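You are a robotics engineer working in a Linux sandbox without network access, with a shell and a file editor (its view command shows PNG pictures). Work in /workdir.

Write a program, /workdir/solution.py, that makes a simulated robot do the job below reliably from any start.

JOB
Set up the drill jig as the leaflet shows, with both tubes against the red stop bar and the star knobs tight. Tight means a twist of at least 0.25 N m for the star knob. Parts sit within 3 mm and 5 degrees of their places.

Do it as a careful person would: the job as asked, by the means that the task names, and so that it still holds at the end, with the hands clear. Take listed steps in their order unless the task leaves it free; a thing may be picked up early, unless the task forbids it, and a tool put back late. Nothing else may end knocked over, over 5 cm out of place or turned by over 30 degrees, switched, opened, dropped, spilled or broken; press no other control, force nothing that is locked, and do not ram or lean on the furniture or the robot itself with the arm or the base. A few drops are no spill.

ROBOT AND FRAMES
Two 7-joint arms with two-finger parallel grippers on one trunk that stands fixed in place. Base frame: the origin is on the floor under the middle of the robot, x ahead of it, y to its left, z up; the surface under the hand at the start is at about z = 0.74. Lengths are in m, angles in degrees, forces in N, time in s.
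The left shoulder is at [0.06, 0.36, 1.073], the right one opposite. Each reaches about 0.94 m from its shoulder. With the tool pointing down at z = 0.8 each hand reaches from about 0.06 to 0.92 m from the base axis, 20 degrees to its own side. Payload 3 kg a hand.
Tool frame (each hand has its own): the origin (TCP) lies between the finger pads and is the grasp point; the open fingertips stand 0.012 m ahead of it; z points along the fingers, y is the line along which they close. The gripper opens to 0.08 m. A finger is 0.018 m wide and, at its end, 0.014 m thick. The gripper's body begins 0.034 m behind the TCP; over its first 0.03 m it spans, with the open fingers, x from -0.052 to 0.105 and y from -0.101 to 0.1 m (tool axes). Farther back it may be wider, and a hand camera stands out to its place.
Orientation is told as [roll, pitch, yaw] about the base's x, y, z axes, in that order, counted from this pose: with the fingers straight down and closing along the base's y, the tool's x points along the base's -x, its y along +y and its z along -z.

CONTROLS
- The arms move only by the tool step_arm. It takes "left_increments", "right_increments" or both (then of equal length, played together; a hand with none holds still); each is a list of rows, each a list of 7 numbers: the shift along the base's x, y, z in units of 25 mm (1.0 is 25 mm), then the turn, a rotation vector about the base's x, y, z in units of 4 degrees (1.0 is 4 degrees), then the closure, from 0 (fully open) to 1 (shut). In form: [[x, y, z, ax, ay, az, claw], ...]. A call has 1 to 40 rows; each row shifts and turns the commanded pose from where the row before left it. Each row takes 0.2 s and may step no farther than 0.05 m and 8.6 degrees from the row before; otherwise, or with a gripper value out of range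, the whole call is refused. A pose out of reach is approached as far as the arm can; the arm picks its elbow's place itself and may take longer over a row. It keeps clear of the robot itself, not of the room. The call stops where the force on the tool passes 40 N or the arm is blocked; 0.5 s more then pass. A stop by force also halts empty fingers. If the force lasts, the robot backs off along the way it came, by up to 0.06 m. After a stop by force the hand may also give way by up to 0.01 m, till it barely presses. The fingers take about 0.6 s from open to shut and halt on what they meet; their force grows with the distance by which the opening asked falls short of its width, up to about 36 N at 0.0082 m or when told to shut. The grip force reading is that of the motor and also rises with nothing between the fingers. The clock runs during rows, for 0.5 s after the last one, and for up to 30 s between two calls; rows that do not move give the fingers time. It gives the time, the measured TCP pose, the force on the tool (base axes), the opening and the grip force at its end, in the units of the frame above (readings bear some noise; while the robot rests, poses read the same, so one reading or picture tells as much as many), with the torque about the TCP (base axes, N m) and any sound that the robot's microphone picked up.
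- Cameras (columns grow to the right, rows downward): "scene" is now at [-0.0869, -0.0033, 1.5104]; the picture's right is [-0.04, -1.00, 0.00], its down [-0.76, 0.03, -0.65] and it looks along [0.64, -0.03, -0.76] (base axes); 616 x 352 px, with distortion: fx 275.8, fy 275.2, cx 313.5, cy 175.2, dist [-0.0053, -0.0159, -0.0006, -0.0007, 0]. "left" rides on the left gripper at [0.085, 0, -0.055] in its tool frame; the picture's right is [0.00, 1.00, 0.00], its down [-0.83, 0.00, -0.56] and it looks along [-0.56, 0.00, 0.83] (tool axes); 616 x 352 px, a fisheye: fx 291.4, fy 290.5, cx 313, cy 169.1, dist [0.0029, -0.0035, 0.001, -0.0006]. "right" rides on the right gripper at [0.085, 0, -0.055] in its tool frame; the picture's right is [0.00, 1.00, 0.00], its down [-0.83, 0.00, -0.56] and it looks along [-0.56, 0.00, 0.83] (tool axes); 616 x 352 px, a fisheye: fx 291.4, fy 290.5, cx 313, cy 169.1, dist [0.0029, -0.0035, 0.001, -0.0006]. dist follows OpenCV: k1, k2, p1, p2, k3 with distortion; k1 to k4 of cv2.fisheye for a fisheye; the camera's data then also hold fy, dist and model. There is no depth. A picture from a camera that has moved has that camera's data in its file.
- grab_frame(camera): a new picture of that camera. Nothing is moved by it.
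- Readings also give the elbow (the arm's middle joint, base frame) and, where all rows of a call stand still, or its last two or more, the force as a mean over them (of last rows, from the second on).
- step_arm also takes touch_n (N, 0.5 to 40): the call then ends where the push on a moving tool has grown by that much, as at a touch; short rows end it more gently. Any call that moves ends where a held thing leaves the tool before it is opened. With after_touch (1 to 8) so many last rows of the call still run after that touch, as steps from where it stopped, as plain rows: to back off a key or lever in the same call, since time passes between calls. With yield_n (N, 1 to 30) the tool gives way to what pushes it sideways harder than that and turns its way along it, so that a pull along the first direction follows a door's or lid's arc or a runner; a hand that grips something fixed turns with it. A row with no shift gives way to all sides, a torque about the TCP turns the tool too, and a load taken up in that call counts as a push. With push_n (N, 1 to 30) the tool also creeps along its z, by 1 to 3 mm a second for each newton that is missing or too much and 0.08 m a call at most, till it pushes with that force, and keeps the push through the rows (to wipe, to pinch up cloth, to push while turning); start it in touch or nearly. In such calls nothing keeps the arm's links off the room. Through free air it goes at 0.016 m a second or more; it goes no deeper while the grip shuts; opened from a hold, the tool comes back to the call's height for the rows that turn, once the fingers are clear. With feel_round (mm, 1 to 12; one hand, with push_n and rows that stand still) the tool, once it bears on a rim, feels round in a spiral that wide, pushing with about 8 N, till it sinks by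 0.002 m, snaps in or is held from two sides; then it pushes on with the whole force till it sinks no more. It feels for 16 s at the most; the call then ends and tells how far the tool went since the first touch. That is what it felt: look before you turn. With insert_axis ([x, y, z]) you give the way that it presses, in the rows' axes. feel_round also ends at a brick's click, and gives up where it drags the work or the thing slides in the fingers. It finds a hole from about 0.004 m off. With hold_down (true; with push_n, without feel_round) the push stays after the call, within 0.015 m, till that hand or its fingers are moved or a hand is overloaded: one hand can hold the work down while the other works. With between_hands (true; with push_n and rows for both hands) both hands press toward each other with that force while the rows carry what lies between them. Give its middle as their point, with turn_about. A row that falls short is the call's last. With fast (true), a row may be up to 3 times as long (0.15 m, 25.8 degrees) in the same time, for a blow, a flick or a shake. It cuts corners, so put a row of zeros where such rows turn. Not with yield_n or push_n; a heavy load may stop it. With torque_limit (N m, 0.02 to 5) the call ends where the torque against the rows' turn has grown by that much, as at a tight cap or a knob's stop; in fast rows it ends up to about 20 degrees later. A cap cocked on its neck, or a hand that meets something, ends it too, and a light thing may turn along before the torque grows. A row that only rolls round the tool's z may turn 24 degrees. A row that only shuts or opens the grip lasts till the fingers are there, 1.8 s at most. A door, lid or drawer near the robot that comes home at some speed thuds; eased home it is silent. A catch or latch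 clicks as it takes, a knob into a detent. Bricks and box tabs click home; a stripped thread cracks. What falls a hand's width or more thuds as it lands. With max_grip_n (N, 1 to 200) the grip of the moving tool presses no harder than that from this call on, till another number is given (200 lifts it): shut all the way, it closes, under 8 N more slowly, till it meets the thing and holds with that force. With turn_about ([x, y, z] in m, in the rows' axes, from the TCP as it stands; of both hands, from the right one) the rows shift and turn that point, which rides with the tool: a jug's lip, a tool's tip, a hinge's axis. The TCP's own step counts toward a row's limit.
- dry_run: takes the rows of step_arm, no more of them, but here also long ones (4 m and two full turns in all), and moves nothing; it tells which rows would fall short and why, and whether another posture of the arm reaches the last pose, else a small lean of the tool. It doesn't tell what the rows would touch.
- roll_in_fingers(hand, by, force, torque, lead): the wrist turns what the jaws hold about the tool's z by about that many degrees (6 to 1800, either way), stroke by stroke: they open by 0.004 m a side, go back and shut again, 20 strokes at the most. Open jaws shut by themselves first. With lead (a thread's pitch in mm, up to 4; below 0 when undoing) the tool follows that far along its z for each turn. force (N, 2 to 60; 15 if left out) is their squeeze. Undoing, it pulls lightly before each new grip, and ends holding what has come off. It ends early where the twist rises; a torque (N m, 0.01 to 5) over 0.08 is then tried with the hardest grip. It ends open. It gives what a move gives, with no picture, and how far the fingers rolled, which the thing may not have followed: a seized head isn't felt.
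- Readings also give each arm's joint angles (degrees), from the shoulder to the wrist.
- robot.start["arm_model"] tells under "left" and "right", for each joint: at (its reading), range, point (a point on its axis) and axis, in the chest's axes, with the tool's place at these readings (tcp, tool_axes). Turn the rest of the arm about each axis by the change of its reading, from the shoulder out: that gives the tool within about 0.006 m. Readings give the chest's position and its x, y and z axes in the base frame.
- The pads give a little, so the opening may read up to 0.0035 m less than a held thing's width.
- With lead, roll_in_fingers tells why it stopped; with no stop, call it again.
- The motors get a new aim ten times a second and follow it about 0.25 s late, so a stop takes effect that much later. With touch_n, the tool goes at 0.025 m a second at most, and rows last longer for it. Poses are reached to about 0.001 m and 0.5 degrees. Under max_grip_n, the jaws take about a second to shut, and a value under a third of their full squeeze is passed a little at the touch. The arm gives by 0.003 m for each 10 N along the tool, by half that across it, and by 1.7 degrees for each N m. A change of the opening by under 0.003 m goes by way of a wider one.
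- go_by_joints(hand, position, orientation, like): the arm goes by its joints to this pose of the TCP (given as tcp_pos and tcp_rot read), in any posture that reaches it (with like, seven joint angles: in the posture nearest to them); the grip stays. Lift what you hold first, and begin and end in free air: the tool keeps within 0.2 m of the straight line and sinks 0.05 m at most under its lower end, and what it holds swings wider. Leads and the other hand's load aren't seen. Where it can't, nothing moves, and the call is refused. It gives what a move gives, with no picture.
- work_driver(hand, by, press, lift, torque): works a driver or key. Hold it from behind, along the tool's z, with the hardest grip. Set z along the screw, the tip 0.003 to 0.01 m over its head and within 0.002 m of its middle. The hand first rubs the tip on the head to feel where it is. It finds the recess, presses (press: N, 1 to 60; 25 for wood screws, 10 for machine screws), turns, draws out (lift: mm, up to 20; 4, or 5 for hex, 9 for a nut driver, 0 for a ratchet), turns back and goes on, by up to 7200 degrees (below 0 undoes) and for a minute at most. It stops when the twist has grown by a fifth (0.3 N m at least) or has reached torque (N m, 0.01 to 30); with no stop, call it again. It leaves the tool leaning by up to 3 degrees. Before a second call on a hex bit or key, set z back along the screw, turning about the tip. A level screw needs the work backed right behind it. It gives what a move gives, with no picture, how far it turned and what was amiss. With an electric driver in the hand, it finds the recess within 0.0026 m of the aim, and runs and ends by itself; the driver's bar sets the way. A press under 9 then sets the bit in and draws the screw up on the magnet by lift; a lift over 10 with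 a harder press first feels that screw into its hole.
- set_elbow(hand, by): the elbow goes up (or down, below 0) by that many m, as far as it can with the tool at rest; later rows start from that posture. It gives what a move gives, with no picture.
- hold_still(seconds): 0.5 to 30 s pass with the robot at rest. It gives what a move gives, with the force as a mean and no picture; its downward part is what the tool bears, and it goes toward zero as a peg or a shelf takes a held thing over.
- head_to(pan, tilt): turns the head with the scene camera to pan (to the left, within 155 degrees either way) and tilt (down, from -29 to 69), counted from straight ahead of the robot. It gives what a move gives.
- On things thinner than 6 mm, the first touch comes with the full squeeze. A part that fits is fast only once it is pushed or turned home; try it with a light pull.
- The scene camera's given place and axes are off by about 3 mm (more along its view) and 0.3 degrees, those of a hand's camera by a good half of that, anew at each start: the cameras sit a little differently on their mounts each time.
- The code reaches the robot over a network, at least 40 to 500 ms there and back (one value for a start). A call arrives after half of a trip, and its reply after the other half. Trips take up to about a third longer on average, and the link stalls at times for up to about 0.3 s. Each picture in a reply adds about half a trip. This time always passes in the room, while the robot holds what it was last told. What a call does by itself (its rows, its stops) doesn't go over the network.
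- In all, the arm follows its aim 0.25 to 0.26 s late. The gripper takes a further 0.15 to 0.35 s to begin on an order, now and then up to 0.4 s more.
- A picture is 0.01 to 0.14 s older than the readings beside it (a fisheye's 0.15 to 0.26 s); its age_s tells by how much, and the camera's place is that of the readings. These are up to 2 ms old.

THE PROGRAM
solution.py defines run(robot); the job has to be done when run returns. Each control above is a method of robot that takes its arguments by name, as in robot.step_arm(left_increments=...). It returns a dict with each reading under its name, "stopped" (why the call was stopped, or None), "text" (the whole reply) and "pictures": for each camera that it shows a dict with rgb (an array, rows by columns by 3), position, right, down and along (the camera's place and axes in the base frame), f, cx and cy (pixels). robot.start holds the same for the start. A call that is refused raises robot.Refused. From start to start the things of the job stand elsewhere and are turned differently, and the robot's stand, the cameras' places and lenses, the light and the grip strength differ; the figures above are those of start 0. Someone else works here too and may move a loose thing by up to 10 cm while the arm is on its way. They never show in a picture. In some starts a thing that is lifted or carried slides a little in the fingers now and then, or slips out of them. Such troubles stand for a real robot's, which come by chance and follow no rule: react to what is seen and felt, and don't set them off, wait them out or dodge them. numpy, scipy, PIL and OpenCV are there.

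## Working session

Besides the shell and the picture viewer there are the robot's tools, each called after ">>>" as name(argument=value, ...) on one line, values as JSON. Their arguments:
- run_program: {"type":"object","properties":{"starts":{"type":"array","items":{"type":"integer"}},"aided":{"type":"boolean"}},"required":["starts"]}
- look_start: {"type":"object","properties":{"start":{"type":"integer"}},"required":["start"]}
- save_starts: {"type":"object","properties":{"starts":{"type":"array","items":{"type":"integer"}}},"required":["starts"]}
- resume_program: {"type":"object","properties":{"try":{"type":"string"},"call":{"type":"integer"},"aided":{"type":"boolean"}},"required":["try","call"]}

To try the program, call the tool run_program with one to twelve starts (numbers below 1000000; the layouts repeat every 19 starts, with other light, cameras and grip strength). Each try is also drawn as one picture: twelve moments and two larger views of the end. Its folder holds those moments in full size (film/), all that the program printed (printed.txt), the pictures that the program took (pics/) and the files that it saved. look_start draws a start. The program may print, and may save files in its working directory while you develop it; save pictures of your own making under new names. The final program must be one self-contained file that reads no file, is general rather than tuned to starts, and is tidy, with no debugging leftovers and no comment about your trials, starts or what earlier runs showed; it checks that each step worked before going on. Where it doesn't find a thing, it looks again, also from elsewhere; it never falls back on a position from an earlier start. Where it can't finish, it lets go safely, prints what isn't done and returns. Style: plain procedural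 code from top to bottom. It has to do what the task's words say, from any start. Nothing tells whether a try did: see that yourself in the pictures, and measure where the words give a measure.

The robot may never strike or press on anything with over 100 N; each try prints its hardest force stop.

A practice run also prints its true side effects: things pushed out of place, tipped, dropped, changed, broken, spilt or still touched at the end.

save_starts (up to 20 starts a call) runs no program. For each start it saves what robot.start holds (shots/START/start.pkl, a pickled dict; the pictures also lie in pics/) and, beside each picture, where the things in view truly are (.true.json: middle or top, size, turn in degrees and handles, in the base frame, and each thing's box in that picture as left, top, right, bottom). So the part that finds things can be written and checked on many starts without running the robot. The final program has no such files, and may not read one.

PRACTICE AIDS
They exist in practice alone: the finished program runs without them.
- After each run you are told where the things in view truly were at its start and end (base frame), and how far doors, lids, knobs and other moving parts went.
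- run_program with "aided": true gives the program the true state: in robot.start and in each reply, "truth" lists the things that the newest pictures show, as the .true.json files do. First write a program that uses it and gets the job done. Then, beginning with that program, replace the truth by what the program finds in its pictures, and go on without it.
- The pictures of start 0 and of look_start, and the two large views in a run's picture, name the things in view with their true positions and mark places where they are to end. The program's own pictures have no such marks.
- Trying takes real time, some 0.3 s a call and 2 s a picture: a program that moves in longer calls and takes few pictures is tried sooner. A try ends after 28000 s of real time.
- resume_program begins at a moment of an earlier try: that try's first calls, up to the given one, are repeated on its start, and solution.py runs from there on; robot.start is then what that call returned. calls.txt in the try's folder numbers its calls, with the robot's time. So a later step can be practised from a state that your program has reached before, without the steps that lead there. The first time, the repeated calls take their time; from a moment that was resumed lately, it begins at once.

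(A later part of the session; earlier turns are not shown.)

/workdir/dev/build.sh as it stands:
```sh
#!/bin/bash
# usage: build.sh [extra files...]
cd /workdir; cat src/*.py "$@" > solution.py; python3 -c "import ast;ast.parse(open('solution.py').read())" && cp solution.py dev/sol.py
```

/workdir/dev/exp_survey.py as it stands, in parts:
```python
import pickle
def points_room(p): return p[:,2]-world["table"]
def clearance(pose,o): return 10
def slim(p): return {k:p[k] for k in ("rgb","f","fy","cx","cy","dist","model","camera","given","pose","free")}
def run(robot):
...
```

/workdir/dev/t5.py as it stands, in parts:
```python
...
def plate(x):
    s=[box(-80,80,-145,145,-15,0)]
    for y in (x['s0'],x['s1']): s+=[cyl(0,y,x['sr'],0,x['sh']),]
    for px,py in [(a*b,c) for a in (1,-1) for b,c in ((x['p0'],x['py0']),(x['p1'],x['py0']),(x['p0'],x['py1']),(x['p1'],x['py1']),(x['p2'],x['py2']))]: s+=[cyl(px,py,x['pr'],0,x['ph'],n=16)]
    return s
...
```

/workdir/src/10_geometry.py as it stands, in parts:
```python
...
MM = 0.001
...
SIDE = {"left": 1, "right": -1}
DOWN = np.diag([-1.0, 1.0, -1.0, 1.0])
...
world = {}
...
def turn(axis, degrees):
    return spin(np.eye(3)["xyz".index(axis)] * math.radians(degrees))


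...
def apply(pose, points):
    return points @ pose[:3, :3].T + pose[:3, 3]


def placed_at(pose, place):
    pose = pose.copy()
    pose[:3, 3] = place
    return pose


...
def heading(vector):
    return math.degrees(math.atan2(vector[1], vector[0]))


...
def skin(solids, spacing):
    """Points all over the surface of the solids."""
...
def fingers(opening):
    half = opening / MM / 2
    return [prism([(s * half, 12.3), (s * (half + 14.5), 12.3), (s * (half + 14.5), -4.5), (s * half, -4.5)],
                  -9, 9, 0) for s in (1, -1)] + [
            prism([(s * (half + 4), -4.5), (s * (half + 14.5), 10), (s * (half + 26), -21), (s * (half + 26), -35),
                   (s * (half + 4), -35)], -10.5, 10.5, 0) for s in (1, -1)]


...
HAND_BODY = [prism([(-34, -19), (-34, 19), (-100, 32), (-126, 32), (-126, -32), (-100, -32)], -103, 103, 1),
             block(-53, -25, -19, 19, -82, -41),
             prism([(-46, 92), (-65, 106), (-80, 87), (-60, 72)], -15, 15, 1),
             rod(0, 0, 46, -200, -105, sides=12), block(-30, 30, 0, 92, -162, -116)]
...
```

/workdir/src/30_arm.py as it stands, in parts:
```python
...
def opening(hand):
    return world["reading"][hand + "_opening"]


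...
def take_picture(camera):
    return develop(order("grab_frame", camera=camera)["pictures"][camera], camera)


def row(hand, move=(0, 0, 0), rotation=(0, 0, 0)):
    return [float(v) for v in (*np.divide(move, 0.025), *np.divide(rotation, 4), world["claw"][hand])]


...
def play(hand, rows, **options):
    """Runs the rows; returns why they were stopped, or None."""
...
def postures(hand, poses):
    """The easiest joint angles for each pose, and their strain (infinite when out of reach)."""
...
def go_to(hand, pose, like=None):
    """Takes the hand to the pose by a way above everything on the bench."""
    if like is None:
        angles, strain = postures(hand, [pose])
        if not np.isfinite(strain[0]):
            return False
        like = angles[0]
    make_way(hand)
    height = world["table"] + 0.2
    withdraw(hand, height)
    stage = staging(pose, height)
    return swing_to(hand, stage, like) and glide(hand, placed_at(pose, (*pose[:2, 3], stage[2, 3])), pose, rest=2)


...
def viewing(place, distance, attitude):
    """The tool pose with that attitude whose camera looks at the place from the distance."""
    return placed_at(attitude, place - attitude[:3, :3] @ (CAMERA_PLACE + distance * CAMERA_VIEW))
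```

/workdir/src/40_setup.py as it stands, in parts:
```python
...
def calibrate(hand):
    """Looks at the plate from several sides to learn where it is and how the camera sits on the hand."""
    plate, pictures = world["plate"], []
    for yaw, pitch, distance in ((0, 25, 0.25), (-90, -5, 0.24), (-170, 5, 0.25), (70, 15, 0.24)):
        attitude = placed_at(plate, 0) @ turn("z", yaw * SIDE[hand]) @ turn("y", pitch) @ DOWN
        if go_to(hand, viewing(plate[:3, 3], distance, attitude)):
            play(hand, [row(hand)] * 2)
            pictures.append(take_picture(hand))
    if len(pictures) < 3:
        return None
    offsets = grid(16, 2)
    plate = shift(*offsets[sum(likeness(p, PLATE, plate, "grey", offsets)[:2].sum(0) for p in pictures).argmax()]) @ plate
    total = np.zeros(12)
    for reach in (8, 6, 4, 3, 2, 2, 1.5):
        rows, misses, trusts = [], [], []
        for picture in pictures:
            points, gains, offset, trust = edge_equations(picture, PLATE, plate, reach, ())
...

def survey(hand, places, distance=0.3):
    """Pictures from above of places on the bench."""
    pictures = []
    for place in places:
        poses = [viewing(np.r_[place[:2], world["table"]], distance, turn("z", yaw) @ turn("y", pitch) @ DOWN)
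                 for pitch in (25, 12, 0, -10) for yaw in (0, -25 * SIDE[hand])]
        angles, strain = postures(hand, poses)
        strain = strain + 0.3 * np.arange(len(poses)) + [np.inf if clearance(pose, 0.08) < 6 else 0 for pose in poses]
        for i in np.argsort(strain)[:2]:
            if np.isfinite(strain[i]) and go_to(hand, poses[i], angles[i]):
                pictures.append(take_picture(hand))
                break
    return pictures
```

>>> run_program(starts=[0,1,2,3])

```text
start 0: the program ran to its end; ended at 120 s after 73 calls; force stops 0; side effects: none; picture: runs/010_start0/film.png
truly, at the start (base frame, m): tube saddle middle [0.458, 0.071, 0.755], turned -23.0 degrees; tube saddle middle [0.72, 0.203, 0.755], turned -38.0 degrees; tube saddle middle [0.515, 0.266, 0.755], turned -85.0 degrees; tube saddle middle [0.63, 0.269, 0.755], turned -63.0 degrees; stop bar middle [0.462, 0.179, 0.762], turned -91.0 degrees; undrilled tube middle [0.64, -0.3, 0.77], turned -90.0 degrees; undrilled tube middle [0.749, -0.341, 0.752], turned 80.0 degrees; clamp strap middle [0.43, 0.283, 0.748], turned 174.0 degrees; drill bush middle [0.436, -0.353, 0.751], turned -126.0 degrees; drill bush middle [0.726, -0.07, 0.749], turned -92.0 degrees; clamp strap middle [0.735, 0.409, 0.748], turned -31.0 degrees; drill bush middle [0.748, -0.095, 0.751], turned 76.0 degrees; drill bush middle [0.42, -0.128, 0.751], turned -4.0 degrees; star knob middle [0.438, -0.248, 0.758], turned 121.0 degrees; star knob middle [0.552, -0.441, 0.758], turned -125.0 degrees
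truly, at the end (base frame, m): tube saddle middle [0.458, 0.071, 0.755], turned -23.0 degrees; tube saddle middle [0.72, 0.203, 0.755], turned -38.0 degrees; tube saddle middle [0.515, 0.266, 0.755], turned -85.0 degrees; tube saddle middle [0.63, 0.269, 0.755], turned -63.0 degrees; stop bar middle [0.462, 0.179, 0.762], turned -91.0 degrees; undrilled tube middle [0.64, -0.3, 0.77], turned -90.0 degrees; undrilled tube middle [0.749, -0.341, 0.752], turned 80.0 degrees; clamp strap middle [0.43, 0.283, 0.748], turned 174.0 degrees; drill bush middle [0.436, -0.353, 0.751], turned -126.0 degrees; drill bush middle [0.726, -0.07, 0.749], turned -92.0 degrees; clamp strap middle [0.735, 0.409, 0.748], turned -31.0 degrees; drill bush middle [0.748, -0.095, 0.751], turned 76.0 degrees; drill bush middle [0.42, -0.128, 0.751], turned -4.0 degrees; star knob middle [0.438, -0.248, 0.758], turned 121.0 degrees; star knob middle [0.552, -0.441, 0.758], turned -125.0 degrees
rough [621.3   5.2 756. ] -0.11736839310967556
left [618.9   1.5 754.5] 0.15 [ 0.4 -1.4 -2.4] [-0.   -0.01  0.01]
survey 4 59.5
right [6.205e+02 2.000e-01 7.539e+02] -0.22 [-0.9 -0.9 -0.4] [ 0.06 -0.02 -0.01]
survey 4 119.1

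start 1: the program ran to its end; ended at 100 s after 68 calls; force stops 0; side effects: none; picture: runs/010_start1/film.png
truly, at the start (base frame, m): tube saddle middle [0.487, 0.212, 0.755], turned -178.0 degrees; tube saddle middle [0.53, 0.329, 0.755], turned 45.0 degrees; tube saddle middle [0.549, 0.153, 0.755], turned 167.0 degrees; tube saddle middle [0.564, 0.45, 0.755], turned -31.0 degrees; stop bar middle [0.63, 0.345, 0.762], turned -148.0 degrees; undrilled tube middle [0.69, -0.2, 0.77], turned -90.0 degrees; undrilled tube middle [0.75, -0.2, 0.77], turned -90.0 degrees; clamp strap middle [0.77, 0.298, 0.748], turned 12.0 degrees; drill bush middle [0.483, -0.015, 0.751], turned 10.0 degrees; drill bush middle [0.836, -0.099, 0.751], turned -85.0 degrees; clamp strap middle [0.537, 0.608, 0.748], turned -53.0 degrees; drill bush middle [0.806, 0.054, 0.751], turned -63.0 degrees; drill bush middle [0.763, 0.019, 0.751], turned 67.0 degrees; star knob middle [0.546, -0.01, 0.758], turned 99.0 degrees; star knob middle [0.475, -0.168, 0.758], turned 168.0 degrees
truly, at the end (base frame, m): tube saddle middle [0.487, 0.212, 0.755], turned -178.0 degrees; tube saddle middle [0.53, 0.329, 0.755], turned 45.0 degrees; tube saddle middle [0.549, 0.153, 0.755], turned 167.0 degrees; tube saddle middle [0.564, 0.45, 0.755], turned -31.0 degrees; stop bar middle [0.63, 0.345, 0.762], turned -148.0 degrees; undrilled tube middle [0.69, -0.2, 0.77], turned -90.0 degrees; undrilled tube middle [0.75, -0.2, 0.77], turned -90.0 degrees; clamp strap middle [0.77, 0.298, 0.748], turned 12.0 degrees; drill bush middle [0.483, -0.015, 0.751], turned 10.0 degrees; drill bush middle [0.836, -0.099, 0.751], turned -85.0 degrees; clamp strap middle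 [0.537, 0.608, 0.748], turned -53.0 degrees; drill bush middle [0.806, 0.054, 0.751], turned -63.0 degrees; drill bush middle [0.763, 0.019, 0.751], turned 67.0 degrees; star knob middle [0.546, -0.01, 0.758], turned 99.0 degrees; star knob middle [0.475, -0.168, 0.758], turned 168.0 degrees
rough [659.9 100.1 756. ] 0.20971061296652116
left [669.  100.6 754.9] -0.16 [ 0.9 -0.3 -0.8] [-0.01  0.01 -0.  ]
survey 4 54.9
right [670.6  99.8 754.2] -0.12 [-0.2 -2.7 -1.3] [ 0.03 -0.04 -0.02]
survey 4 100.2

start 2: the program crashed; ended at 25 s after 12 calls; force stops 0; side effects: none; picture: runs/010_start2/film.png
truly, at the start (base frame, m): tube saddle middle [0.62, 0.05, 0.755], turned -30.0 degrees; tube saddle middle [0.557, -0.062, 0.755], turned 8.0 degrees; tube saddle middle [0.719, 0.467, 0.755], turned 154.0 degrees; tube saddle middle [0.639, 0.265, 0.755], turned 169.0 degrees; stop bar middle [0.765, 0.216, 0.762], turned 97.0 degrees; undrilled tube middle [0.79, -0.3, 0.77], turned -90.0 degrees; undrilled tube middle [0.85, -0.3, 0.77], turned -90.0 degrees; clamp strap middle [0.849, 0.301, 0.748], turned -84.0 degrees; drill bush middle [0.607, 0.126, 0.751], turned 66.0 degrees; drill bush middle [0.693, -0.436, 0.751], turned -100.0 degrees; clamp strap middle [0.726, 0.358, 0.748], turned -32.0 degrees; drill bush middle [0.918, -0.178, 0.751], turned -147.0 degrees; drill bush middle [0.736, -0.425, 0.751], turned 148.0 degrees; star knob middle [0.639, -0.066, 0.758], turned -154.0 degrees; star knob middle [0.581, -0.331, 0.758], turned 0.0 degrees
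truly, at the end (base frame, m): tube saddle middle [0.62, 0.05, 0.755], turned -30.0 degrees; tube saddle middle [0.557, -0.062, 0.755], turned 8.0 degrees; tube saddle middle [0.719, 0.467, 0.755], turned 154.0 degrees; tube saddle middle [0.639, 0.265, 0.755], turned 169.0 degrees; stop bar middle [0.765, 0.216, 0.762], turned 97.0 degrees; undrilled tube middle [0.79, -0.3, 0.77], turned -90.0 degrees; undrilled tube middle [0.85, -0.3, 0.77], turned -90.0 degrees; clamp strap middle [0.849, 0.301, 0.748], turned -84.0 degrees; drill bush middle [0.607, 0.126, 0.751], turned 66.0 degrees; drill bush middle [0.693, -0.436, 0.751], turned -100.0 degrees; clamp strap middle [0.726, 0.358, 0.748], turned -32.0 degrees; drill bush middle [0.918, -0.178, 0.751], turned -147.0 degrees; drill bush middle [0.736, -0.425, 0.751], turned 148.0 degrees; star knob middle [0.639, -0.066, 0.758], turned -154.0 degrees; star knob middle [0.581, -0.331, 0.758], turned 0.0 degrees; leaflet middle [1.074, 0.001, 0.873], turned -82.0 degrees
rough [765.    1.5 756. ] -0.012905935247244982
Traceback (most recent call last):
  File "solution.py", line 739, in run
    plate=calibrate(h); print(h,np.round(plate[:3,3]*1000,1),round(heading(plate[:3,0]),2),np.round(world["mount"][h][:3,3]*1000,1),np.round(turn_between(np.eye(4),world["mount"][h]),2))
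                                         ~~~~~^^^^^^
TypeError: 'NoneType' object is not subscriptable

start 3: the program ran to its end; ended at 101 s after 73 calls; force stops 0; side effects: none; picture: runs/010_start3/film.png
truly, at the start (base frame, m): tube saddle middle [0.34, 0.2, 0.755], turned -180.0 degrees; tube saddle middle [0.449, 0.465, 0.755], turned 62.0 degrees; tube saddle middle [0.276, 0.353, 0.755], turned 37.0 degrees; tube saddle middle [0.438, 0.259, 0.755], turned 46.0 degrees; stop bar middle [0.617, 0.186, 0.762], turned -161.0 degrees; undrilled tube middle [0.49, -0.25, 0.77], turned -90.0 degrees; undrilled tube middle [0.55, -0.25, 0.77], turned -90.0 degrees; clamp strap middle [0.357, 0.377, 0.748], turned 168.0 degrees; drill bush middle [0.616, 0.038, 0.751], turned -170.0 degrees; drill bush middle [0.316, -0.021, 0.751], turned -114.0 degrees; clamp strap middle [0.57, 0.391, 0.748], turned 177.0 degrees; drill bush middle [0.365, 0.069, 0.751], turned 112.0 degrees; drill bush middle [0.294, 0.048, 0.751], turned -5.0 degrees; star knob middle [0.304, -0.253, 0.758], turned 9.0 degrees; star knob middle [0.284, -0.36, 0.758], turned -10.0 degrees; leaflet middle [0.778, 0.102, 0.873], turned -96.0 degrees
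truly, at the end (base frame, m): tube saddle middle [0.34, 0.2, 0.755], turned -180.0 degrees; tube saddle middle [0.449, 0.465, 0.755], turned 62.0 degrees; tube saddle middle [0.276, 0.353, 0.755], turned 37.0 degrees; tube saddle middle [0.438, 0.259, 0.755], turned 46.0 degrees; stop bar middle [0.617, 0.186, 0.762], turned -161.0 degrees; undrilled tube middle [0.49, -0.25, 0.77], turned -90.0 degrees; undrilled tube middle [0.55, -0.25, 0.77], turned -90.0 degrees; clamp strap middle [0.357, 0.377, 0.748], turned 168.0 degrees; drill bush middle [0.616, 0.038, 0.751], turned -170.0 degrees; drill bush middle [0.316, -0.021, 0.751], turned -114.0 degrees; clamp strap middle [0.57, 0.391, 0.748], turned 177.0 degrees; drill bush middle [0.365, 0.069, 0.751], turned 112.0 degrees; drill bush middle [0.294, 0.048, 0.751], turned -5.0 degrees; star knob middle [0.304, -0.253, 0.758], turned 9.0 degrees; star knob middle [0.284, -0.36, 0.758], turned -10.0 degrees
rough [471.4  52.7 756. ] -0.10553780690447367
left [468.7  51.1 755.7] 0.06 [0.5 2.3 1.9] [-0.02  0.04  0.02]
survey 4 50.1
right [470.8  50.4 754.2] -0.04 [ 0.7  0.8 -0.6] [ 0.08 -0.03 -0.01]
survey 4 100.6
```

```bash
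cd /workdir && cat runs/010_start2/calls.txt | cut -c1-260; cat runs/010_start0/calls.txt | cut -c1-200 | head -80
```

```text
1 2.9 s go_by_joints
2 4.9 s go_by_joints
3 5.4 s grab_frame
4 10.1 s go_by_joints
5 12.1 s step_arm
6 13.5 s step_arm
7 14.0 s grab_frame
8 15.9 s step_arm
9 20.9 s go_by_joints
10 22.6 s step_arm
11 24.0 s step_arm
12 24.5 s grab_frame
1 2.0 s go_by_joints
2 4.0 s go_by_joints
3 4.2 s grab_frame
4 7.9 s go_by_joints
5 9.4 s step_arm
6 10.6 s step_arm
7 10.9 s grab_frame
8 12.3 s step_arm
9 15.5 s go_by_joints
10 17.3 s step_arm
11 18.4 s step_arm
12 18.7 s grab_frame
13 20.3 s step_arm
14 22.9 s go_by_joints
15 24.5 s step_arm
16 25.7 s step_arm
17 26.0 s grab_frame
18 27.4 s step_arm
19 33.8 s go_by_joints
20 35.5 s step_arm
21 36.7 s step_arm
22 37.0 s grab_frame
23 38.5 s step_arm
24 41.2 s go_by_joints
25 42.8 s step_arm
26 43.1 s grab_frame
27 45.1 s go_by_joints
28 46.6 s step_arm
29 46.9 s grab_frame
30 48.3 s step_arm
31 50.7 s go_by_joints
32 53.5 s step_arm
33 53.8 s grab_frame
34 55.6 s step_arm
35 57.9 s go_by_joints
36 59.5 s step_arm
37 59.7 s grab_frame
38 61.1 s step_arm
39 63.7 s go_by_joints
40 67.0 s go_by_joints
41 68.5 s step_arm
42 69.7 s step_arm
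43 70.0 s grab_frame
44 71.4 s step_arm
45 74.5 s go_by_joints
46 76.3 s step_arm
47 77.5 s step_arm
48 77.9 s grab_frame
49 79.5 s step_arm
50 82.1 s go_by_joints
51 83.8 s step_arm
52 85.0 s step_arm
53 85.2 s grab_frame
54 86.6 s step_arm
55 93.0 s go_by_joints
56 94.6 s step_arm
57 95.8 s step_arm
58 96.1 s grab_frame
59 97.8 s step_arm
60 100.5 s go_by_joints
61 102.2 s step_arm
62 102.5 s grab_frame
63 104.4 s go_by_joints
64 106.0 s step_arm
65 106.3 s grab_frame
66 107.8 s step_arm
67 110.6 s go_by_joints
68 113.3 s step_arm
69 113.6 s grab_frame
70 115.4 s step_arm
71 117.5 s go_by_joints
72 119.1 s step_arm
73 119.3 s grab_frame
```

View /workdir/runs/010_start0/film.png

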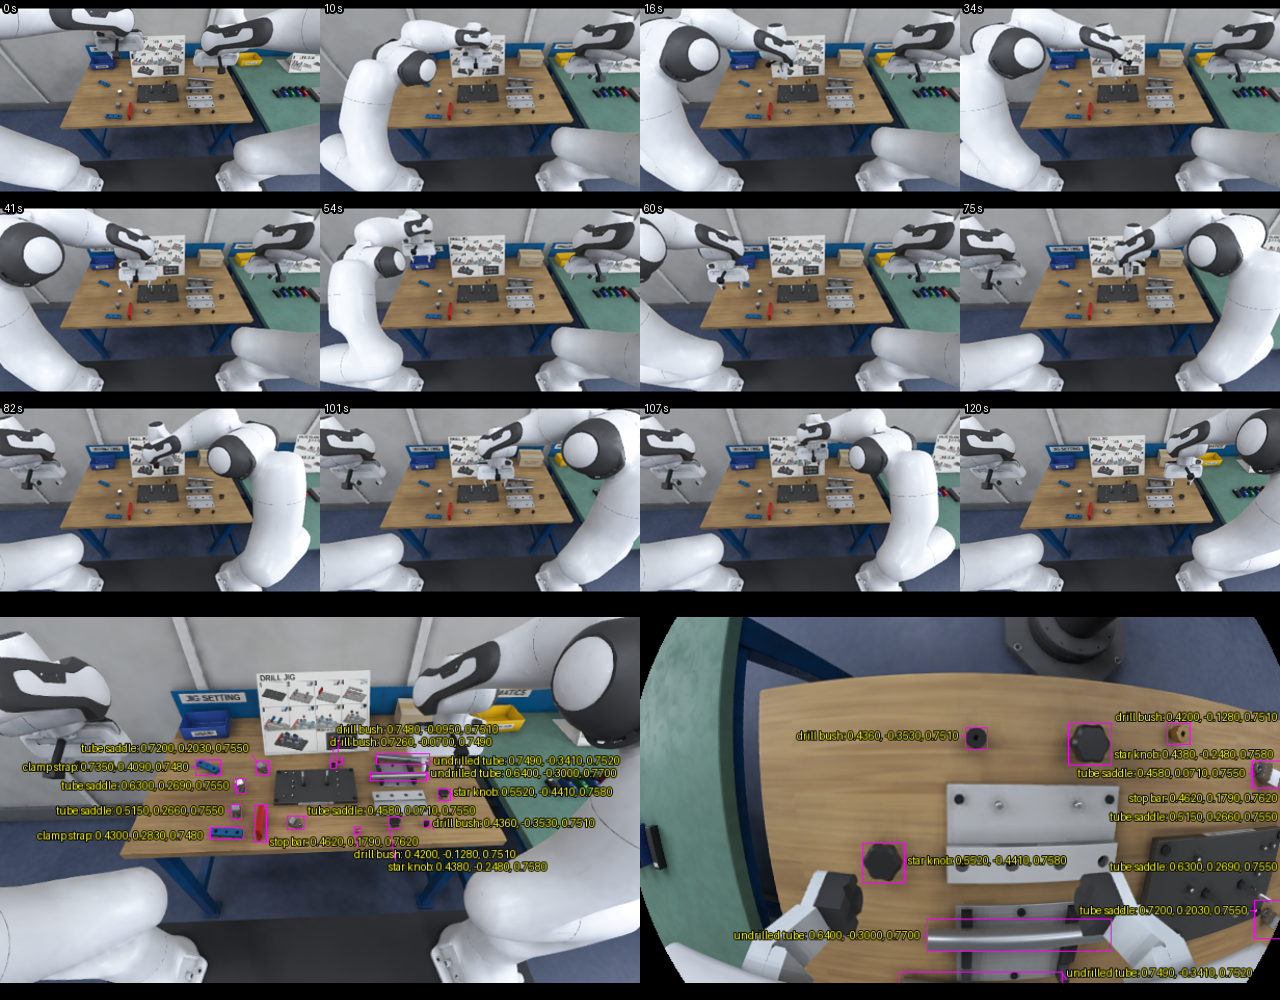

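```bash
cd /workdir && python3 - <<'E'
import re
s=open('src/40_setup.py').read()
s=s.replace('''    for yaw, pitch, distance in ((0, 25, 0.25), (-90, -5, 0.24), (-170, 5, 0.25), (70, 15, 0.24)):
        attitude = placed_at(plate, 0) @ turn("z", yaw * SIDE[hand]) @ turn("y", pitch) @ DOWN
        if go_to(hand, viewing(plate[:3, 3], distance, attitude)):
            play(hand, [row(hand)] * 2)
            pictures.append(take_picture(hand))
''','''    for yaw, pitch in ((0, 25), (-90, -5), (-170, 5), (70, 15)):
        pictures += look_at(hand, plate[:3, 3], 0.245, turn("z", yaw * SIDE[hand]) @ turn("y", pitch) @ DOWN)
''')
i=s.index('def survey')
s=s[:i]+'''def survey(hand, places):
    """Pictures from above of places on the bench."""
    return [picture for place in places
            for picture in look_at(hand, np.r_[place[:2], world["table"]], 0.3, turn("y", 25) @ DOWN)]


'''
open('src/40_setup.py','w').write(s)
s=open('src/30_arm.py').read()
s+='''def look_at(hand, place, distance, attitude):
    """A picture of the place, in a list, with the tool as near to the attitude as reach and room allow."""
    outward = heading(place - np.array(world["arms"][hand]["point"][0]) - world["chest"])
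    poses, costs = [], []
    for lean, yaw, nearer in itertools.product((0, 12, 24, 36, -12), (0, -25, 25), (1, 0.85)):
        leaning = turn("z", outward) @ turn("y", -lean) @ turn("z", yaw - outward) @ attitude
        poses.append(viewing(place, distance * nearer, leaning))
        costs.append(abs(lean) / 20 + abs(yaw) / 30 + 5 * (1 - nearer))
    angles, strain = postures(hand, poses)
    costs = costs + strain + [np.inf if clearance(pose, opening(hand)) < 8 else 0 for pose in poses]
    for i in np.argsort(costs)[:2]:
        if np.isfinite(costs[i]) and go_to(hand, poses[i], angles[i]):
            return [take_picture(hand)]
    return []


'''
s=s.replace("pose, rest=2)","pose, rest=3)")
open('src/30_arm.py','w').write(s)
s=open('dev/exp_survey.py').read()
s=s.replace('''def points_room(p): return p[:,2]-world["table"]
def clearance(pose,o): return 10
''','''def points_room(p): return np.minimum(p[:,2]-world["table"]-0.06, (p[:,2]-world["table"])*0.5-(p[:,0]-world["plate"][0,3]-0.17)*0.866)+0.0
SK=skin(HAND_BODY+fingers(0.08),10)
def clearance(pose,o): return points_room(apply(pose,SK)).min()/MM
''')
open('dev/exp_survey.py','w').write(s)
E
dev/build.sh dev/exp_survey.py
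```

```text
(no output)
```

>>> run_program(starts=[2,4,5,6,7,8,9,10])

```text
start 2: the program ran to its end; ended at 121 s after 63 calls; force stops 0; side effects: none; picture: runs/011_start2/film.png
truly, at the start (base frame, m): tube saddle middle [0.62, 0.05, 0.755], turned -30.0 degrees; tube saddle middle [0.557, -0.062, 0.755], turned 8.0 degrees; tube saddle middle [0.719, 0.467, 0.755], turned 154.0 degrees; tube saddle middle [0.639, 0.265, 0.755], turned 169.0 degrees; stop bar middle [0.765, 0.216, 0.762], turned 97.0 degrees; undrilled tube middle [0.79, -0.3, 0.77], turned -90.0 degrees; undrilled tube middle [0.85, -0.3, 0.77], turned -90.0 degrees; clamp strap middle [0.849, 0.301, 0.748], turned -84.0 degrees; drill bush middle [0.607, 0.126, 0.751], turned 66.0 degrees; drill bush middle [0.693, -0.436, 0.751], turned -100.0 degrees; clamp strap middle [0.726, 0.358, 0.748], turned -32.0 degrees; drill bush middle [0.918, -0.178, 0.751], turned -147.0 degrees; drill bush middle [0.736, -0.425, 0.751], turned 148.0 degrees; star knob middle [0.639, -0.066, 0.758], turned -154.0 degrees; star knob middle [0.581, -0.331, 0.758], turned 0.0 degrees
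truly, at the end (base frame, m): tube saddle middle [0.62, 0.05, 0.755], turned -30.0 degrees; tube saddle middle [0.557, -0.062, 0.755], turned 8.0 degrees; tube saddle middle [0.719, 0.467, 0.755], turned 154.0 degrees; tube saddle middle [0.639, 0.265, 0.755], turned 169.0 degrees; stop bar middle [0.765, 0.216, 0.762], turned 97.0 degrees; undrilled tube middle [0.79, -0.3, 0.77], turned -90.0 degrees; undrilled tube middle [0.85, -0.3, 0.77], turned -90.0 degrees; clamp strap middle [0.849, 0.301, 0.748], turned -84.0 degrees; drill bush middle [0.607, 0.126, 0.751], turned 66.0 degrees; drill bush middle [0.693, -0.436, 0.751], turned -100.0 degrees; clamp strap middle [0.726, 0.358, 0.748], turned -32.0 degrees; drill bush middle [0.918, -0.178, 0.751], turned -147.0 degrees; drill bush middle [0.736, -0.425, 0.751], turned 148.0 degrees; star knob middle [0.639, -0.066, 0.758], turned -154.0 degrees; star knob middle [0.581, -0.331, 0.758], turned 0.0 degrees
rough [765.1   1.6 756. ] -0.0540133315588395
left [770.6  -1.6 753.6] 0.06 [2.7 0.5 0.2] [0.03 0.04 0.02]
survey 4 61.0
right [769.7   0.8 751.6] 0.25 [ 0.6 -0.7 -0.4] [0.02 0.02 0.01]
survey 4 119.6

start 4: the program ran to its end; ended at 109 s after 65 calls; force stops 0; side effects: none; picture: runs/011_start4/film.png
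truly, at the start (base frame, m): tube saddle middle [0.715, 0.019, 0.755], turned 170.0 degrees; tube saddle middle [0.436, -0.057, 0.755], turned -95.0 degrees; tube saddle middle [0.526, 0.204, 0.755], turned -49.0 degrees; tube saddle middle [0.45, 0.437, 0.755], turned 171.0 degrees; stop bar middle [0.459, 0.106, 0.762], turned 129.0 degrees; undrilled tube middle [0.64, -0.3, 0.77], turned -90.0 degrees; undrilled tube middle [0.781, -0.341, 0.752], turned -75.0 degrees; clamp strap middle [0.715, 0.484, 0.748], turned -50.0 degrees; drill bush middle [0.585, -0.418, 0.751], turned -122.0 degrees; drill bush middle [0.418, -0.166, 0.751], turned -128.0 degrees; clamp strap middle [0.459, 0.329, 0.748], turned -43.0 degrees; drill bush middle [0.632, -0.171, 0.749], turned 179.0 degrees; drill bush middle [0.607, -0.217, 0.749], turned -90.0 degrees; star knob middle [0.499, -0.25, 0.763], turned -90.0 degrees; star knob middle [0.5, -0.352, 0.763], turned -91.0 degrees; leaflet middle [0.865, 0.003, 0.873], turned -92.0 degrees
truly, at the end (base frame, m): tube saddle middle [0.715, 0.019, 0.755], turned 170.0 degrees; tube saddle middle [0.436, -0.057, 0.755], turned -95.0 degrees; tube saddle middle [0.526, 0.204, 0.755], turned -49.0 degrees; tube saddle middle [0.45, 0.437, 0.755], turned 171.0 degrees; stop bar middle [0.459, 0.106, 0.762], turned 129.0 degrees; undrilled tube middle [0.64, -0.3, 0.77], turned -90.0 degrees; undrilled tube middle [0.781, -0.341, 0.752], turned -75.0 degrees; clamp strap middle [0.715, 0.484, 0.748], turned -50.0 degrees; drill bush middle [0.585, -0.418, 0.751], turned -122.0 degrees; drill bush middle [0.418, -0.166, 0.751], turned -128.0 degrees; clamp strap middle [0.459, 0.329, 0.748], turned -43.0 degrees; drill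 bush middle [0.632, -0.171, 0.749], turned 179.0 degrees; drill bush middle [0.607, -0.217, 0.749], turned -90.0 degrees; star knob middle [0.499, -0.25, 0.763], turned -90.0 degrees; star knob middle [0.5, -0.352, 0.763], turned -91.0 degrees
rough [626.5  -2.9 756. ] -0.04533143397472182
left [619.1  -1.4 754.2] -0.07 [ 0.9 -0.9 -4.6] [ 0.   -0.01 -0.  ]
survey 4 54.4
right [619.5   1.  753.8] 0.19 [-1.  -0.3 -1.8] [ 0.01 -0.    0.  ]
survey 4 108.5

start 5: the program ran to its end; ended at 111 s after 65 calls; force stops 0; side effects: none; picture: runs/011_start5/film.png
truly, at the start (base frame, m): tube saddle middle [0.539, 0.316, 0.755], turned -82.0 degrees; tube saddle middle [0.637, 0.396, 0.755], turned -68.0 degrees; tube saddle middle [0.54, 0.43, 0.755], turned -167.0 degrees; tube saddle middle [0.419, 0.213, 0.755], turned 51.0 degrees; stop bar middle [0.739, 0.281, 0.762], turned 152.0 degrees; undrilled tube middle [0.64, -0.2, 0.77], turned -90.0 degrees; undrilled tube middle [0.826, -0.328, 0.753], turned 30.0 degrees; clamp strap middle [0.606, 0.575, 0.748], turned -102.0 degrees; drill bush middle [0.433, -0.115, 0.751], turned -127.0 degrees; drill bush middle [0.431, -0.072, 0.751], turned 180.0 degrees; clamp strap middle [0.423, 0.451, 0.748], turned 158.0 degrees; drill bush middle [0.459, 0.118, 0.751], turned 144.0 degrees; drill bush middle [0.779, -0.124, 0.751], turned -66.0 degrees; star knob middle [0.508, -0.114, 0.763], turned 133.0 degrees; star knob middle [0.486, -0.294, 0.758], turned 61.0 degrees; leaflet middle [0.906, 0.181, 0.873], turned -85.0 degrees
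truly, at the end (base frame, m): tube saddle middle [0.539, 0.316, 0.755], turned -82.0 degrees; tube saddle middle [0.637, 0.396, 0.755], turned -68.0 degrees; tube saddle middle [0.54, 0.43, 0.755], turned -167.0 degrees; tube saddle middle [0.419, 0.213, 0.755], turned 51.0 degrees; stop bar middle [0.739, 0.281, 0.762], turned 152.0 degrees; undrilled tube middle [0.64, -0.2, 0.77], turned -90.0 degrees; undrilled tube middle [0.826, -0.328, 0.753], turned 30.0 degrees; clamp strap middle [0.606, 0.575, 0.748], turned -102.0 degrees; drill bush middle [0.433, -0.115, 0.751], turned -127.0 degrees; drill bush middle [0.431, -0.072, 0.751], turned 180.0 degrees; clamp strap middle [0.423, 0.451, 0.748], turned 158.0 degrees; drill bush middle [0.459, 0.118, 0.751], turned 144.0 degrees; drill bush middle [0.779, -0.124, 0.751], turned -66.0 degrees; star knob middle [0.508, -0.114, 0.763], turned 133.0 degrees; star knob middle [0.486, -0.294, 0.758], turned 61.0 degrees
rough [618.8 104.5 756. ] 0.055633014668166586
left [618.6  99.7 754.9] 0.12 [-0.6  1.3 -0.7] [-0.02  0.02  0.01]
survey 4 55.6
right [620.5 100.  751.2] 0.11 [-0.7 -0.8 -2.5] [-0.03  0.05  0.02]
survey 4 110.6

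start 6: the program ran to its end; ended at 90 s after 65 calls; force stops 0; side effects: none; picture: runs/011_start6/film.png
truly, at the start (base frame, m): tube saddle middle [0.48, 0.487, 0.755], turned -105.0 degrees; tube saddle middle [0.562, 0.46, 0.755], turned 144.0 degrees; tube saddle middle [0.54, 0.577, 0.755], turned -74.0 degrees; tube saddle middle [0.577, 0.346, 0.755], turned -98.0 degrees; stop bar middle [0.727, 0.324, 0.762], turned 90.0 degrees; undrilled tube middle [0.69, -0.15, 0.77], turned -90.0 degrees; undrilled tube middle [0.75, -0.15, 0.77], turned -90.0 degrees; clamp strap middle [0.65, 0.553, 0.748], turned -117.0 degrees; drill bush middle [0.575, 0.224, 0.751], turned 123.0 degrees; drill bush middle [0.567, -0.026, 0.749], turned 34.0 degrees; clamp strap middle [0.766, 0.399, 0.748], turned 133.0 degrees; drill bush middle [0.579, 0.09, 0.751], turned 98.0 degrees; drill bush middle [0.457, 0.058, 0.751], turned -35.0 degrees; star knob middle [0.512, 0.01, 0.758], turned 16.0 degrees; star knob middle [0.475, -0.14, 0.758], turned -62.0 degrees
truly, at the end (base frame, m): tube saddle middle [0.48, 0.487, 0.755], turned -105.0 degrees; tube saddle middle [0.562, 0.46, 0.755], turned 144.0 degrees; tube saddle middle [0.54, 0.577, 0.755], turned -74.0 degrees; tube saddle middle [0.577, 0.346, 0.755], turned -98.0 degrees; stop bar middle [0.727, 0.324, 0.762], turned 90.0 degrees; undrilled tube middle [0.69, -0.15, 0.77], turned -90.0 degrees; undrilled tube middle [0.75, -0.15, 0.77], turned -90.0 degrees; clamp strap middle [0.65, 0.553, 0.748], turned -117.0 degrees; drill bush middle [0.575, 0.224, 0.751], turned 123.0 degrees; drill bush middle [0.567, -0.026, 0.749], turned 34.0 degrees; clamp strap middle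 [0.766, 0.399, 0.748], turned 133.0 degrees; drill bush middle [0.579, 0.09, 0.751], turned 98.0 degrees; drill bush middle [0.457, 0.058, 0.751], turned -35.0 degrees; star knob middle [0.512, 0.01, 0.758], turned 16.0 degrees; star knob middle [0.475, -0.14, 0.758], turned -62.0 degrees
rough [674.9 148.5 756. ] 0.1473447886856888
left [670.  148.7 755.3] -0.12 [ 1.4  1.4 -6.5] [-0.02  0.03  0.01]
survey 4 45.8
right [669.7 150.7 751.7] 0.07 [-0.7 -1.5 -1. ] [ 0.   -0.03 -0.02]
survey 4 90.0

start 7: the program ran to its end; ended at 98 s after 65 calls; force stops 0; side effects: none; picture: runs/011_start7/film.png
truly, at the start (base frame, m): tube saddle middle [0.429, 0.266, 0.755], turned -30.0 degrees; tube saddle middle [0.695, 0.113, 0.755], turned -156.0 degrees; tube saddle middle [0.576, 0.339, 0.755], turned 24.0 degrees; tube saddle middle [0.462, 0.431, 0.755], turned -47.0 degrees; stop bar middle [0.657, 0.295, 0.762], turned 170.0 degrees; undrilled tube middle [0.59, -0.25, 0.77], turned -90.0 degrees; undrilled tube middle [0.744, -0.278, 0.755], turned -13.0 degrees; clamp strap middle [0.479, 0.537, 0.748], turned -48.0 degrees; drill bush middle [0.367, -0.156, 0.751], turned 78.0 degrees; drill bush middle [0.434, 0.015, 0.751], turned 21.0 degrees; clamp strap middle [0.399, 0.1, 0.748], turned -125.0 degrees; drill bush middle [0.435, -0.053, 0.751], turned -30.0 degrees; drill bush middle [0.51, -0.395, 0.751], turned 110.0 degrees; star knob middle [0.449, -0.2, 0.763], turned -90.0 degrees; star knob middle [0.463, -0.316, 0.763], turned -58.0 degrees; leaflet middle [0.881, 0.086, 0.873], turned -86.0 degrees
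truly, at the end (base frame, m): tube saddle middle [0.429, 0.266, 0.755], turned -30.0 degrees; tube saddle middle [0.695, 0.113, 0.755], turned -156.0 degrees; tube saddle middle [0.576, 0.339, 0.755], turned 24.0 degrees; tube saddle middle [0.462, 0.431, 0.755], turned -47.0 degrees; stop bar middle [0.657, 0.295, 0.762], turned 170.0 degrees; undrilled tube middle [0.59, -0.25, 0.77], turned -90.0 degrees; undrilled tube middle [0.744, -0.278, 0.755], turned -13.0 degrees; clamp strap middle [0.479, 0.537, 0.748], turned -48.0 degrees; drill bush middle [0.367, -0.156, 0.751], turned 78.0 degrees; drill bush middle [0.434, 0.015, 0.751], turned 21.0 degrees; clamp strap middle [0.399, 0.1, 0.748], turned -125.0 degrees; drill bush middle [0.435, -0.053, 0.751], turned -30.0 degrees; drill bush middle [0.51, -0.395, 0.751], turned 110.0 degrees; star knob middle [0.449, -0.2, 0.763], turned -90.0 degrees; star knob middle [0.463, -0.316, 0.763], turned -58.0 degrees
rough [575.3  52.7 756. ] 0.2213962952010395
left [570.2  51.4 755.4] 0.18 [ 0.2  0.9 -0.1] [-0.    0.06  0.03]
survey 4 48.1
right [569.9  49.4 752.6] 0.27 [ 0.6 -1.  -1.7] [-0.01  0.03  0.  ]
survey 4 97.9

start 8: the program ran to its end; ended at 102 s after 65 calls; force stops 0; side effects: none; picture: runs/011_start8/film.png
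truly, at the start (base frame, m): tube saddle middle [0.28, 0.138, 0.755], turned -106.0 degrees; tube saddle middle [0.392, 0.43, 0.755], turned 51.0 degrees; tube saddle middle [0.299, 0.518, 0.755], turned -23.0 degrees; tube saddle middle [0.269, 0.25, 0.755], turned 156.0 degrees; stop bar middle [0.453, 0.237, 0.762], turned -96.0 degrees; undrilled tube middle [0.398, -0.254, 0.766], turned -89.0 degrees; undrilled tube middle [0.55, -0.25, 0.77], turned -90.0 degrees; clamp strap middle [0.392, 0.336, 0.748], turned -30.0 degrees; drill bush middle [0.36, -0.011, 0.751], turned 87.0 degrees; drill bush middle [0.654, -0.234, 0.751], turned 172.0 degrees; clamp strap middle [0.615, 0.12, 0.748], turned 171.0 degrees; drill bush middle [0.335, 0.06, 0.751], turned 54.0 degrees; drill bush middle [0.61, -0.008, 0.751], turned 94.0 degrees; star knob middle [0.305, -0.107, 0.758], turned 5.0 degrees; star knob middle [0.274, -0.22, 0.758], turned -127.0 degrees; leaflet middle [0.782, 0.068, 0.873], turned -84.0 degrees
truly, at the end (base frame, m): tube saddle middle [0.28, 0.138, 0.755], turned -106.0 degrees; tube saddle middle [0.392, 0.43, 0.755], turned 51.0 degrees; tube saddle middle [0.299, 0.518, 0.755], turned -23.0 degrees; tube saddle middle [0.269, 0.25, 0.755], turned 156.0 degrees; stop bar middle [0.453, 0.237, 0.762], turned -96.0 degrees; undrilled tube middle [0.398, -0.254, 0.766], turned -89.0 degrees; undrilled tube middle [0.55, -0.25, 0.77], turned -90.0 degrees; clamp strap middle [0.392, 0.336, 0.748], turned -30.0 degrees; drill bush middle [0.36, -0.011, 0.751], turned 87.0 degrees; drill bush middle [0.654, -0.234, 0.751], turned 172.0 degrees; clamp strap middle [0.615, 0.12, 0.748], turned 171.0 degrees; drill bush middle [0.335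, 0.06, 0.751], turned 54.0 degrees; drill bush middle [0.61, -0.008, 0.751], turned 94.0 degrees; star knob middle [0.305, -0.107, 0.758], turned 5.0 degrees; star knob middle [0.274, -0.22, 0.758], turned -127.0 degrees
rough [473.7  53.2 756. ] 0.43490268455437614
left [468.8  49.7 755.4] -0.02 [-0.3  1.6  0.6] [-0.04 -0.02 -0.01]
survey 4 53.1
right [470.2  49.3 753.3] -0.25 [ 1.2  0.8 -1.1] [ 0.02  0.   -0.01]
survey 4 102.0

start 9: the program ran to its end; ended at 111 s after 65 calls; force stops 0; side effects: none; picture: runs/011_start9/film.png
truly, at the start (base frame, m): tube saddle middle [0.534, 0.277, 0.755], turned 20.0 degrees; tube saddle middle [0.493, 0.357, 0.755], turned 45.0 degrees; tube saddle middle [0.456, 0.234, 0.755], turned -7.0 degrees; tube saddle middle [0.612, 0.4, 0.755], turned 40.0 degrees; stop bar middle [0.744, 0.431, 0.762], turned -58.0 degrees; undrilled tube middle [0.69, -0.2, 0.77], turned -90.0 degrees; undrilled tube middle [0.837, -0.239, 0.752], turned -94.0 degrees; clamp strap middle [0.515, 0.559, 0.748], turned -102.0 degrees; drill bush middle [0.471, -0.046, 0.751], turned 164.0 degrees; drill bush middle [0.738, -0.089, 0.751], turned 170.0 degrees; clamp strap middle [0.615, 0.303, 0.748], turned 147.0 degrees; drill bush middle [0.611, -0.322, 0.751], turned 26.0 degrees; drill bush middle [0.458, -0.174, 0.751], turned 51.0 degrees; star knob middle [0.536, -0.131, 0.763], turned 15.0 degrees; star knob middle [0.546, -0.209, 0.763], turned -152.0 degrees; leaflet middle [0.904, 0.098, 0.873], turned -92.0 degrees
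truly, at the end (base frame, m): tube saddle middle [0.534, 0.277, 0.755], turned 20.0 degrees; tube saddle middle [0.493, 0.357, 0.755], turned 45.0 degrees; tube saddle middle [0.456, 0.234, 0.755], turned -7.0 degrees; tube saddle middle [0.612, 0.4, 0.755], turned 40.0 degrees; stop bar middle [0.744, 0.431, 0.762], turned -58.0 degrees; undrilled tube middle [0.69, -0.2, 0.77], turned -90.0 degrees; undrilled tube middle [0.837, -0.239, 0.752], turned -94.0 degrees; clamp strap middle [0.515, 0.559, 0.748], turned -102.0 degrees; drill bush middle [0.471, -0.046, 0.751], turned 164.0 degrees; drill bush middle [0.738, -0.089, 0.751], turned 170.0 degrees; clamp strap middle [0.615, 0.303, 0.748], turned 147.0 degrees; drill bush middle [0.611, -0.322, 0.751], turned 26.0 degrees; drill bush middle [0.458, -0.174, 0.751], turned 51.0 degrees; star knob middle [0.536, -0.131, 0.763], turned 15.0 degrees; star knob middle [0.546, -0.209, 0.763], turned -152.0 degrees
rough [670.  103.3 756. ] -0.13396823025875743
left [671.3  99.7 754.1] 0.09 [ 1.9  0.5 -0.9] [-0.02  0.03  0.02]
survey 4 55.6
right [669.  100.3 754.1] 0.32 [ 1.1  1.5 -1.7] [-0.03  0.02  0.  ]
survey 4 110.3

start 10: the program ran to its end; ended at 121 s after 65 calls; force stops 0; side effects: none; picture: runs/011_start10/film.png
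truly, at the start (base frame, m): tube saddle middle [0.708, 0.383, 0.755], turned 160.0 degrees; tube saddle middle [0.43, 0.024, 0.755], turned 99.0 degrees; tube saddle middle [0.485, 0.321, 0.755], turned -179.0 degrees; tube saddle middle [0.431, 0.12, 0.755], turned -81.0 degrees; stop bar middle [0.636, 0.201, 0.762], turned -91.0 degrees; undrilled tube middle [0.59, -0.3, 0.77], turned -90.0 degrees; undrilled tube middle [0.65, -0.3, 0.77], turned -90.0 degrees; clamp strap middle [0.697, 0.113, 0.748], turned 42.0 degrees; drill bush middle [0.462, -0.21, 0.756], turned 92.0 degrees; drill bush middle [0.362, -0.321, 0.751], turned -5.0 degrees; clamp strap middle [0.492, 0.203, 0.748], turned -119.0 degrees; drill bush middle [0.392, -0.125, 0.751], turned -41.0 degrees; drill bush middle [0.446, -0.104, 0.751], turned 5.0 degrees; star knob middle [0.387, -0.198, 0.758], turned -169.0 degrees; star knob middle [0.392, -0.392, 0.758], turned -116.0 degrees
truly, at the end (base frame, m): tube saddle middle [0.708, 0.383, 0.755], turned 160.0 degrees; tube saddle middle [0.43, 0.024, 0.755], turned 99.0 degrees; tube saddle middle [0.485, 0.321, 0.755], turned -179.0 degrees; tube saddle middle [0.431, 0.12, 0.755], turned -81.0 degrees; stop bar middle [0.636, 0.201, 0.762], turned -91.0 degrees; undrilled tube middle [0.59, -0.3, 0.77], turned -90.0 degrees; undrilled tube middle [0.65, -0.3, 0.77], turned -90.0 degrees; clamp strap middle [0.697, 0.113, 0.748], turned 42.0 degrees; drill bush middle [0.462, -0.21, 0.756], turned 92.0 degrees; drill bush middle [0.362, -0.321, 0.751], turned -5.0 degrees; clamp strap middle [0.492, 0.203, 0.748], turned -119.0 degrees; drill bush middle [0.392, -0.125, 0.751], turned -41.0 degrees; drill bush middle [0.446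, -0.104, 0.751], turned 5.0 degrees; star knob middle [0.387, -0.198, 0.758], turned -169.0 degrees; star knob middle [0.392, -0.392, 0.758], turned -116.0 degrees
rough [571.5   5.  756. ] 0.24720402609224007
left [5.689e+02 3.000e-01 7.536e+02] 0.19 [ 1.8  2.2 -6.2] [-0.01 -0.    0.  ]
survey 4 60.2
right [5.707e+02 7.000e-01 7.526e+02] 0.11 [ 0.2 -0.2 -1.9] [-0.03  0.03  0.02]
survey 4 119.8
```

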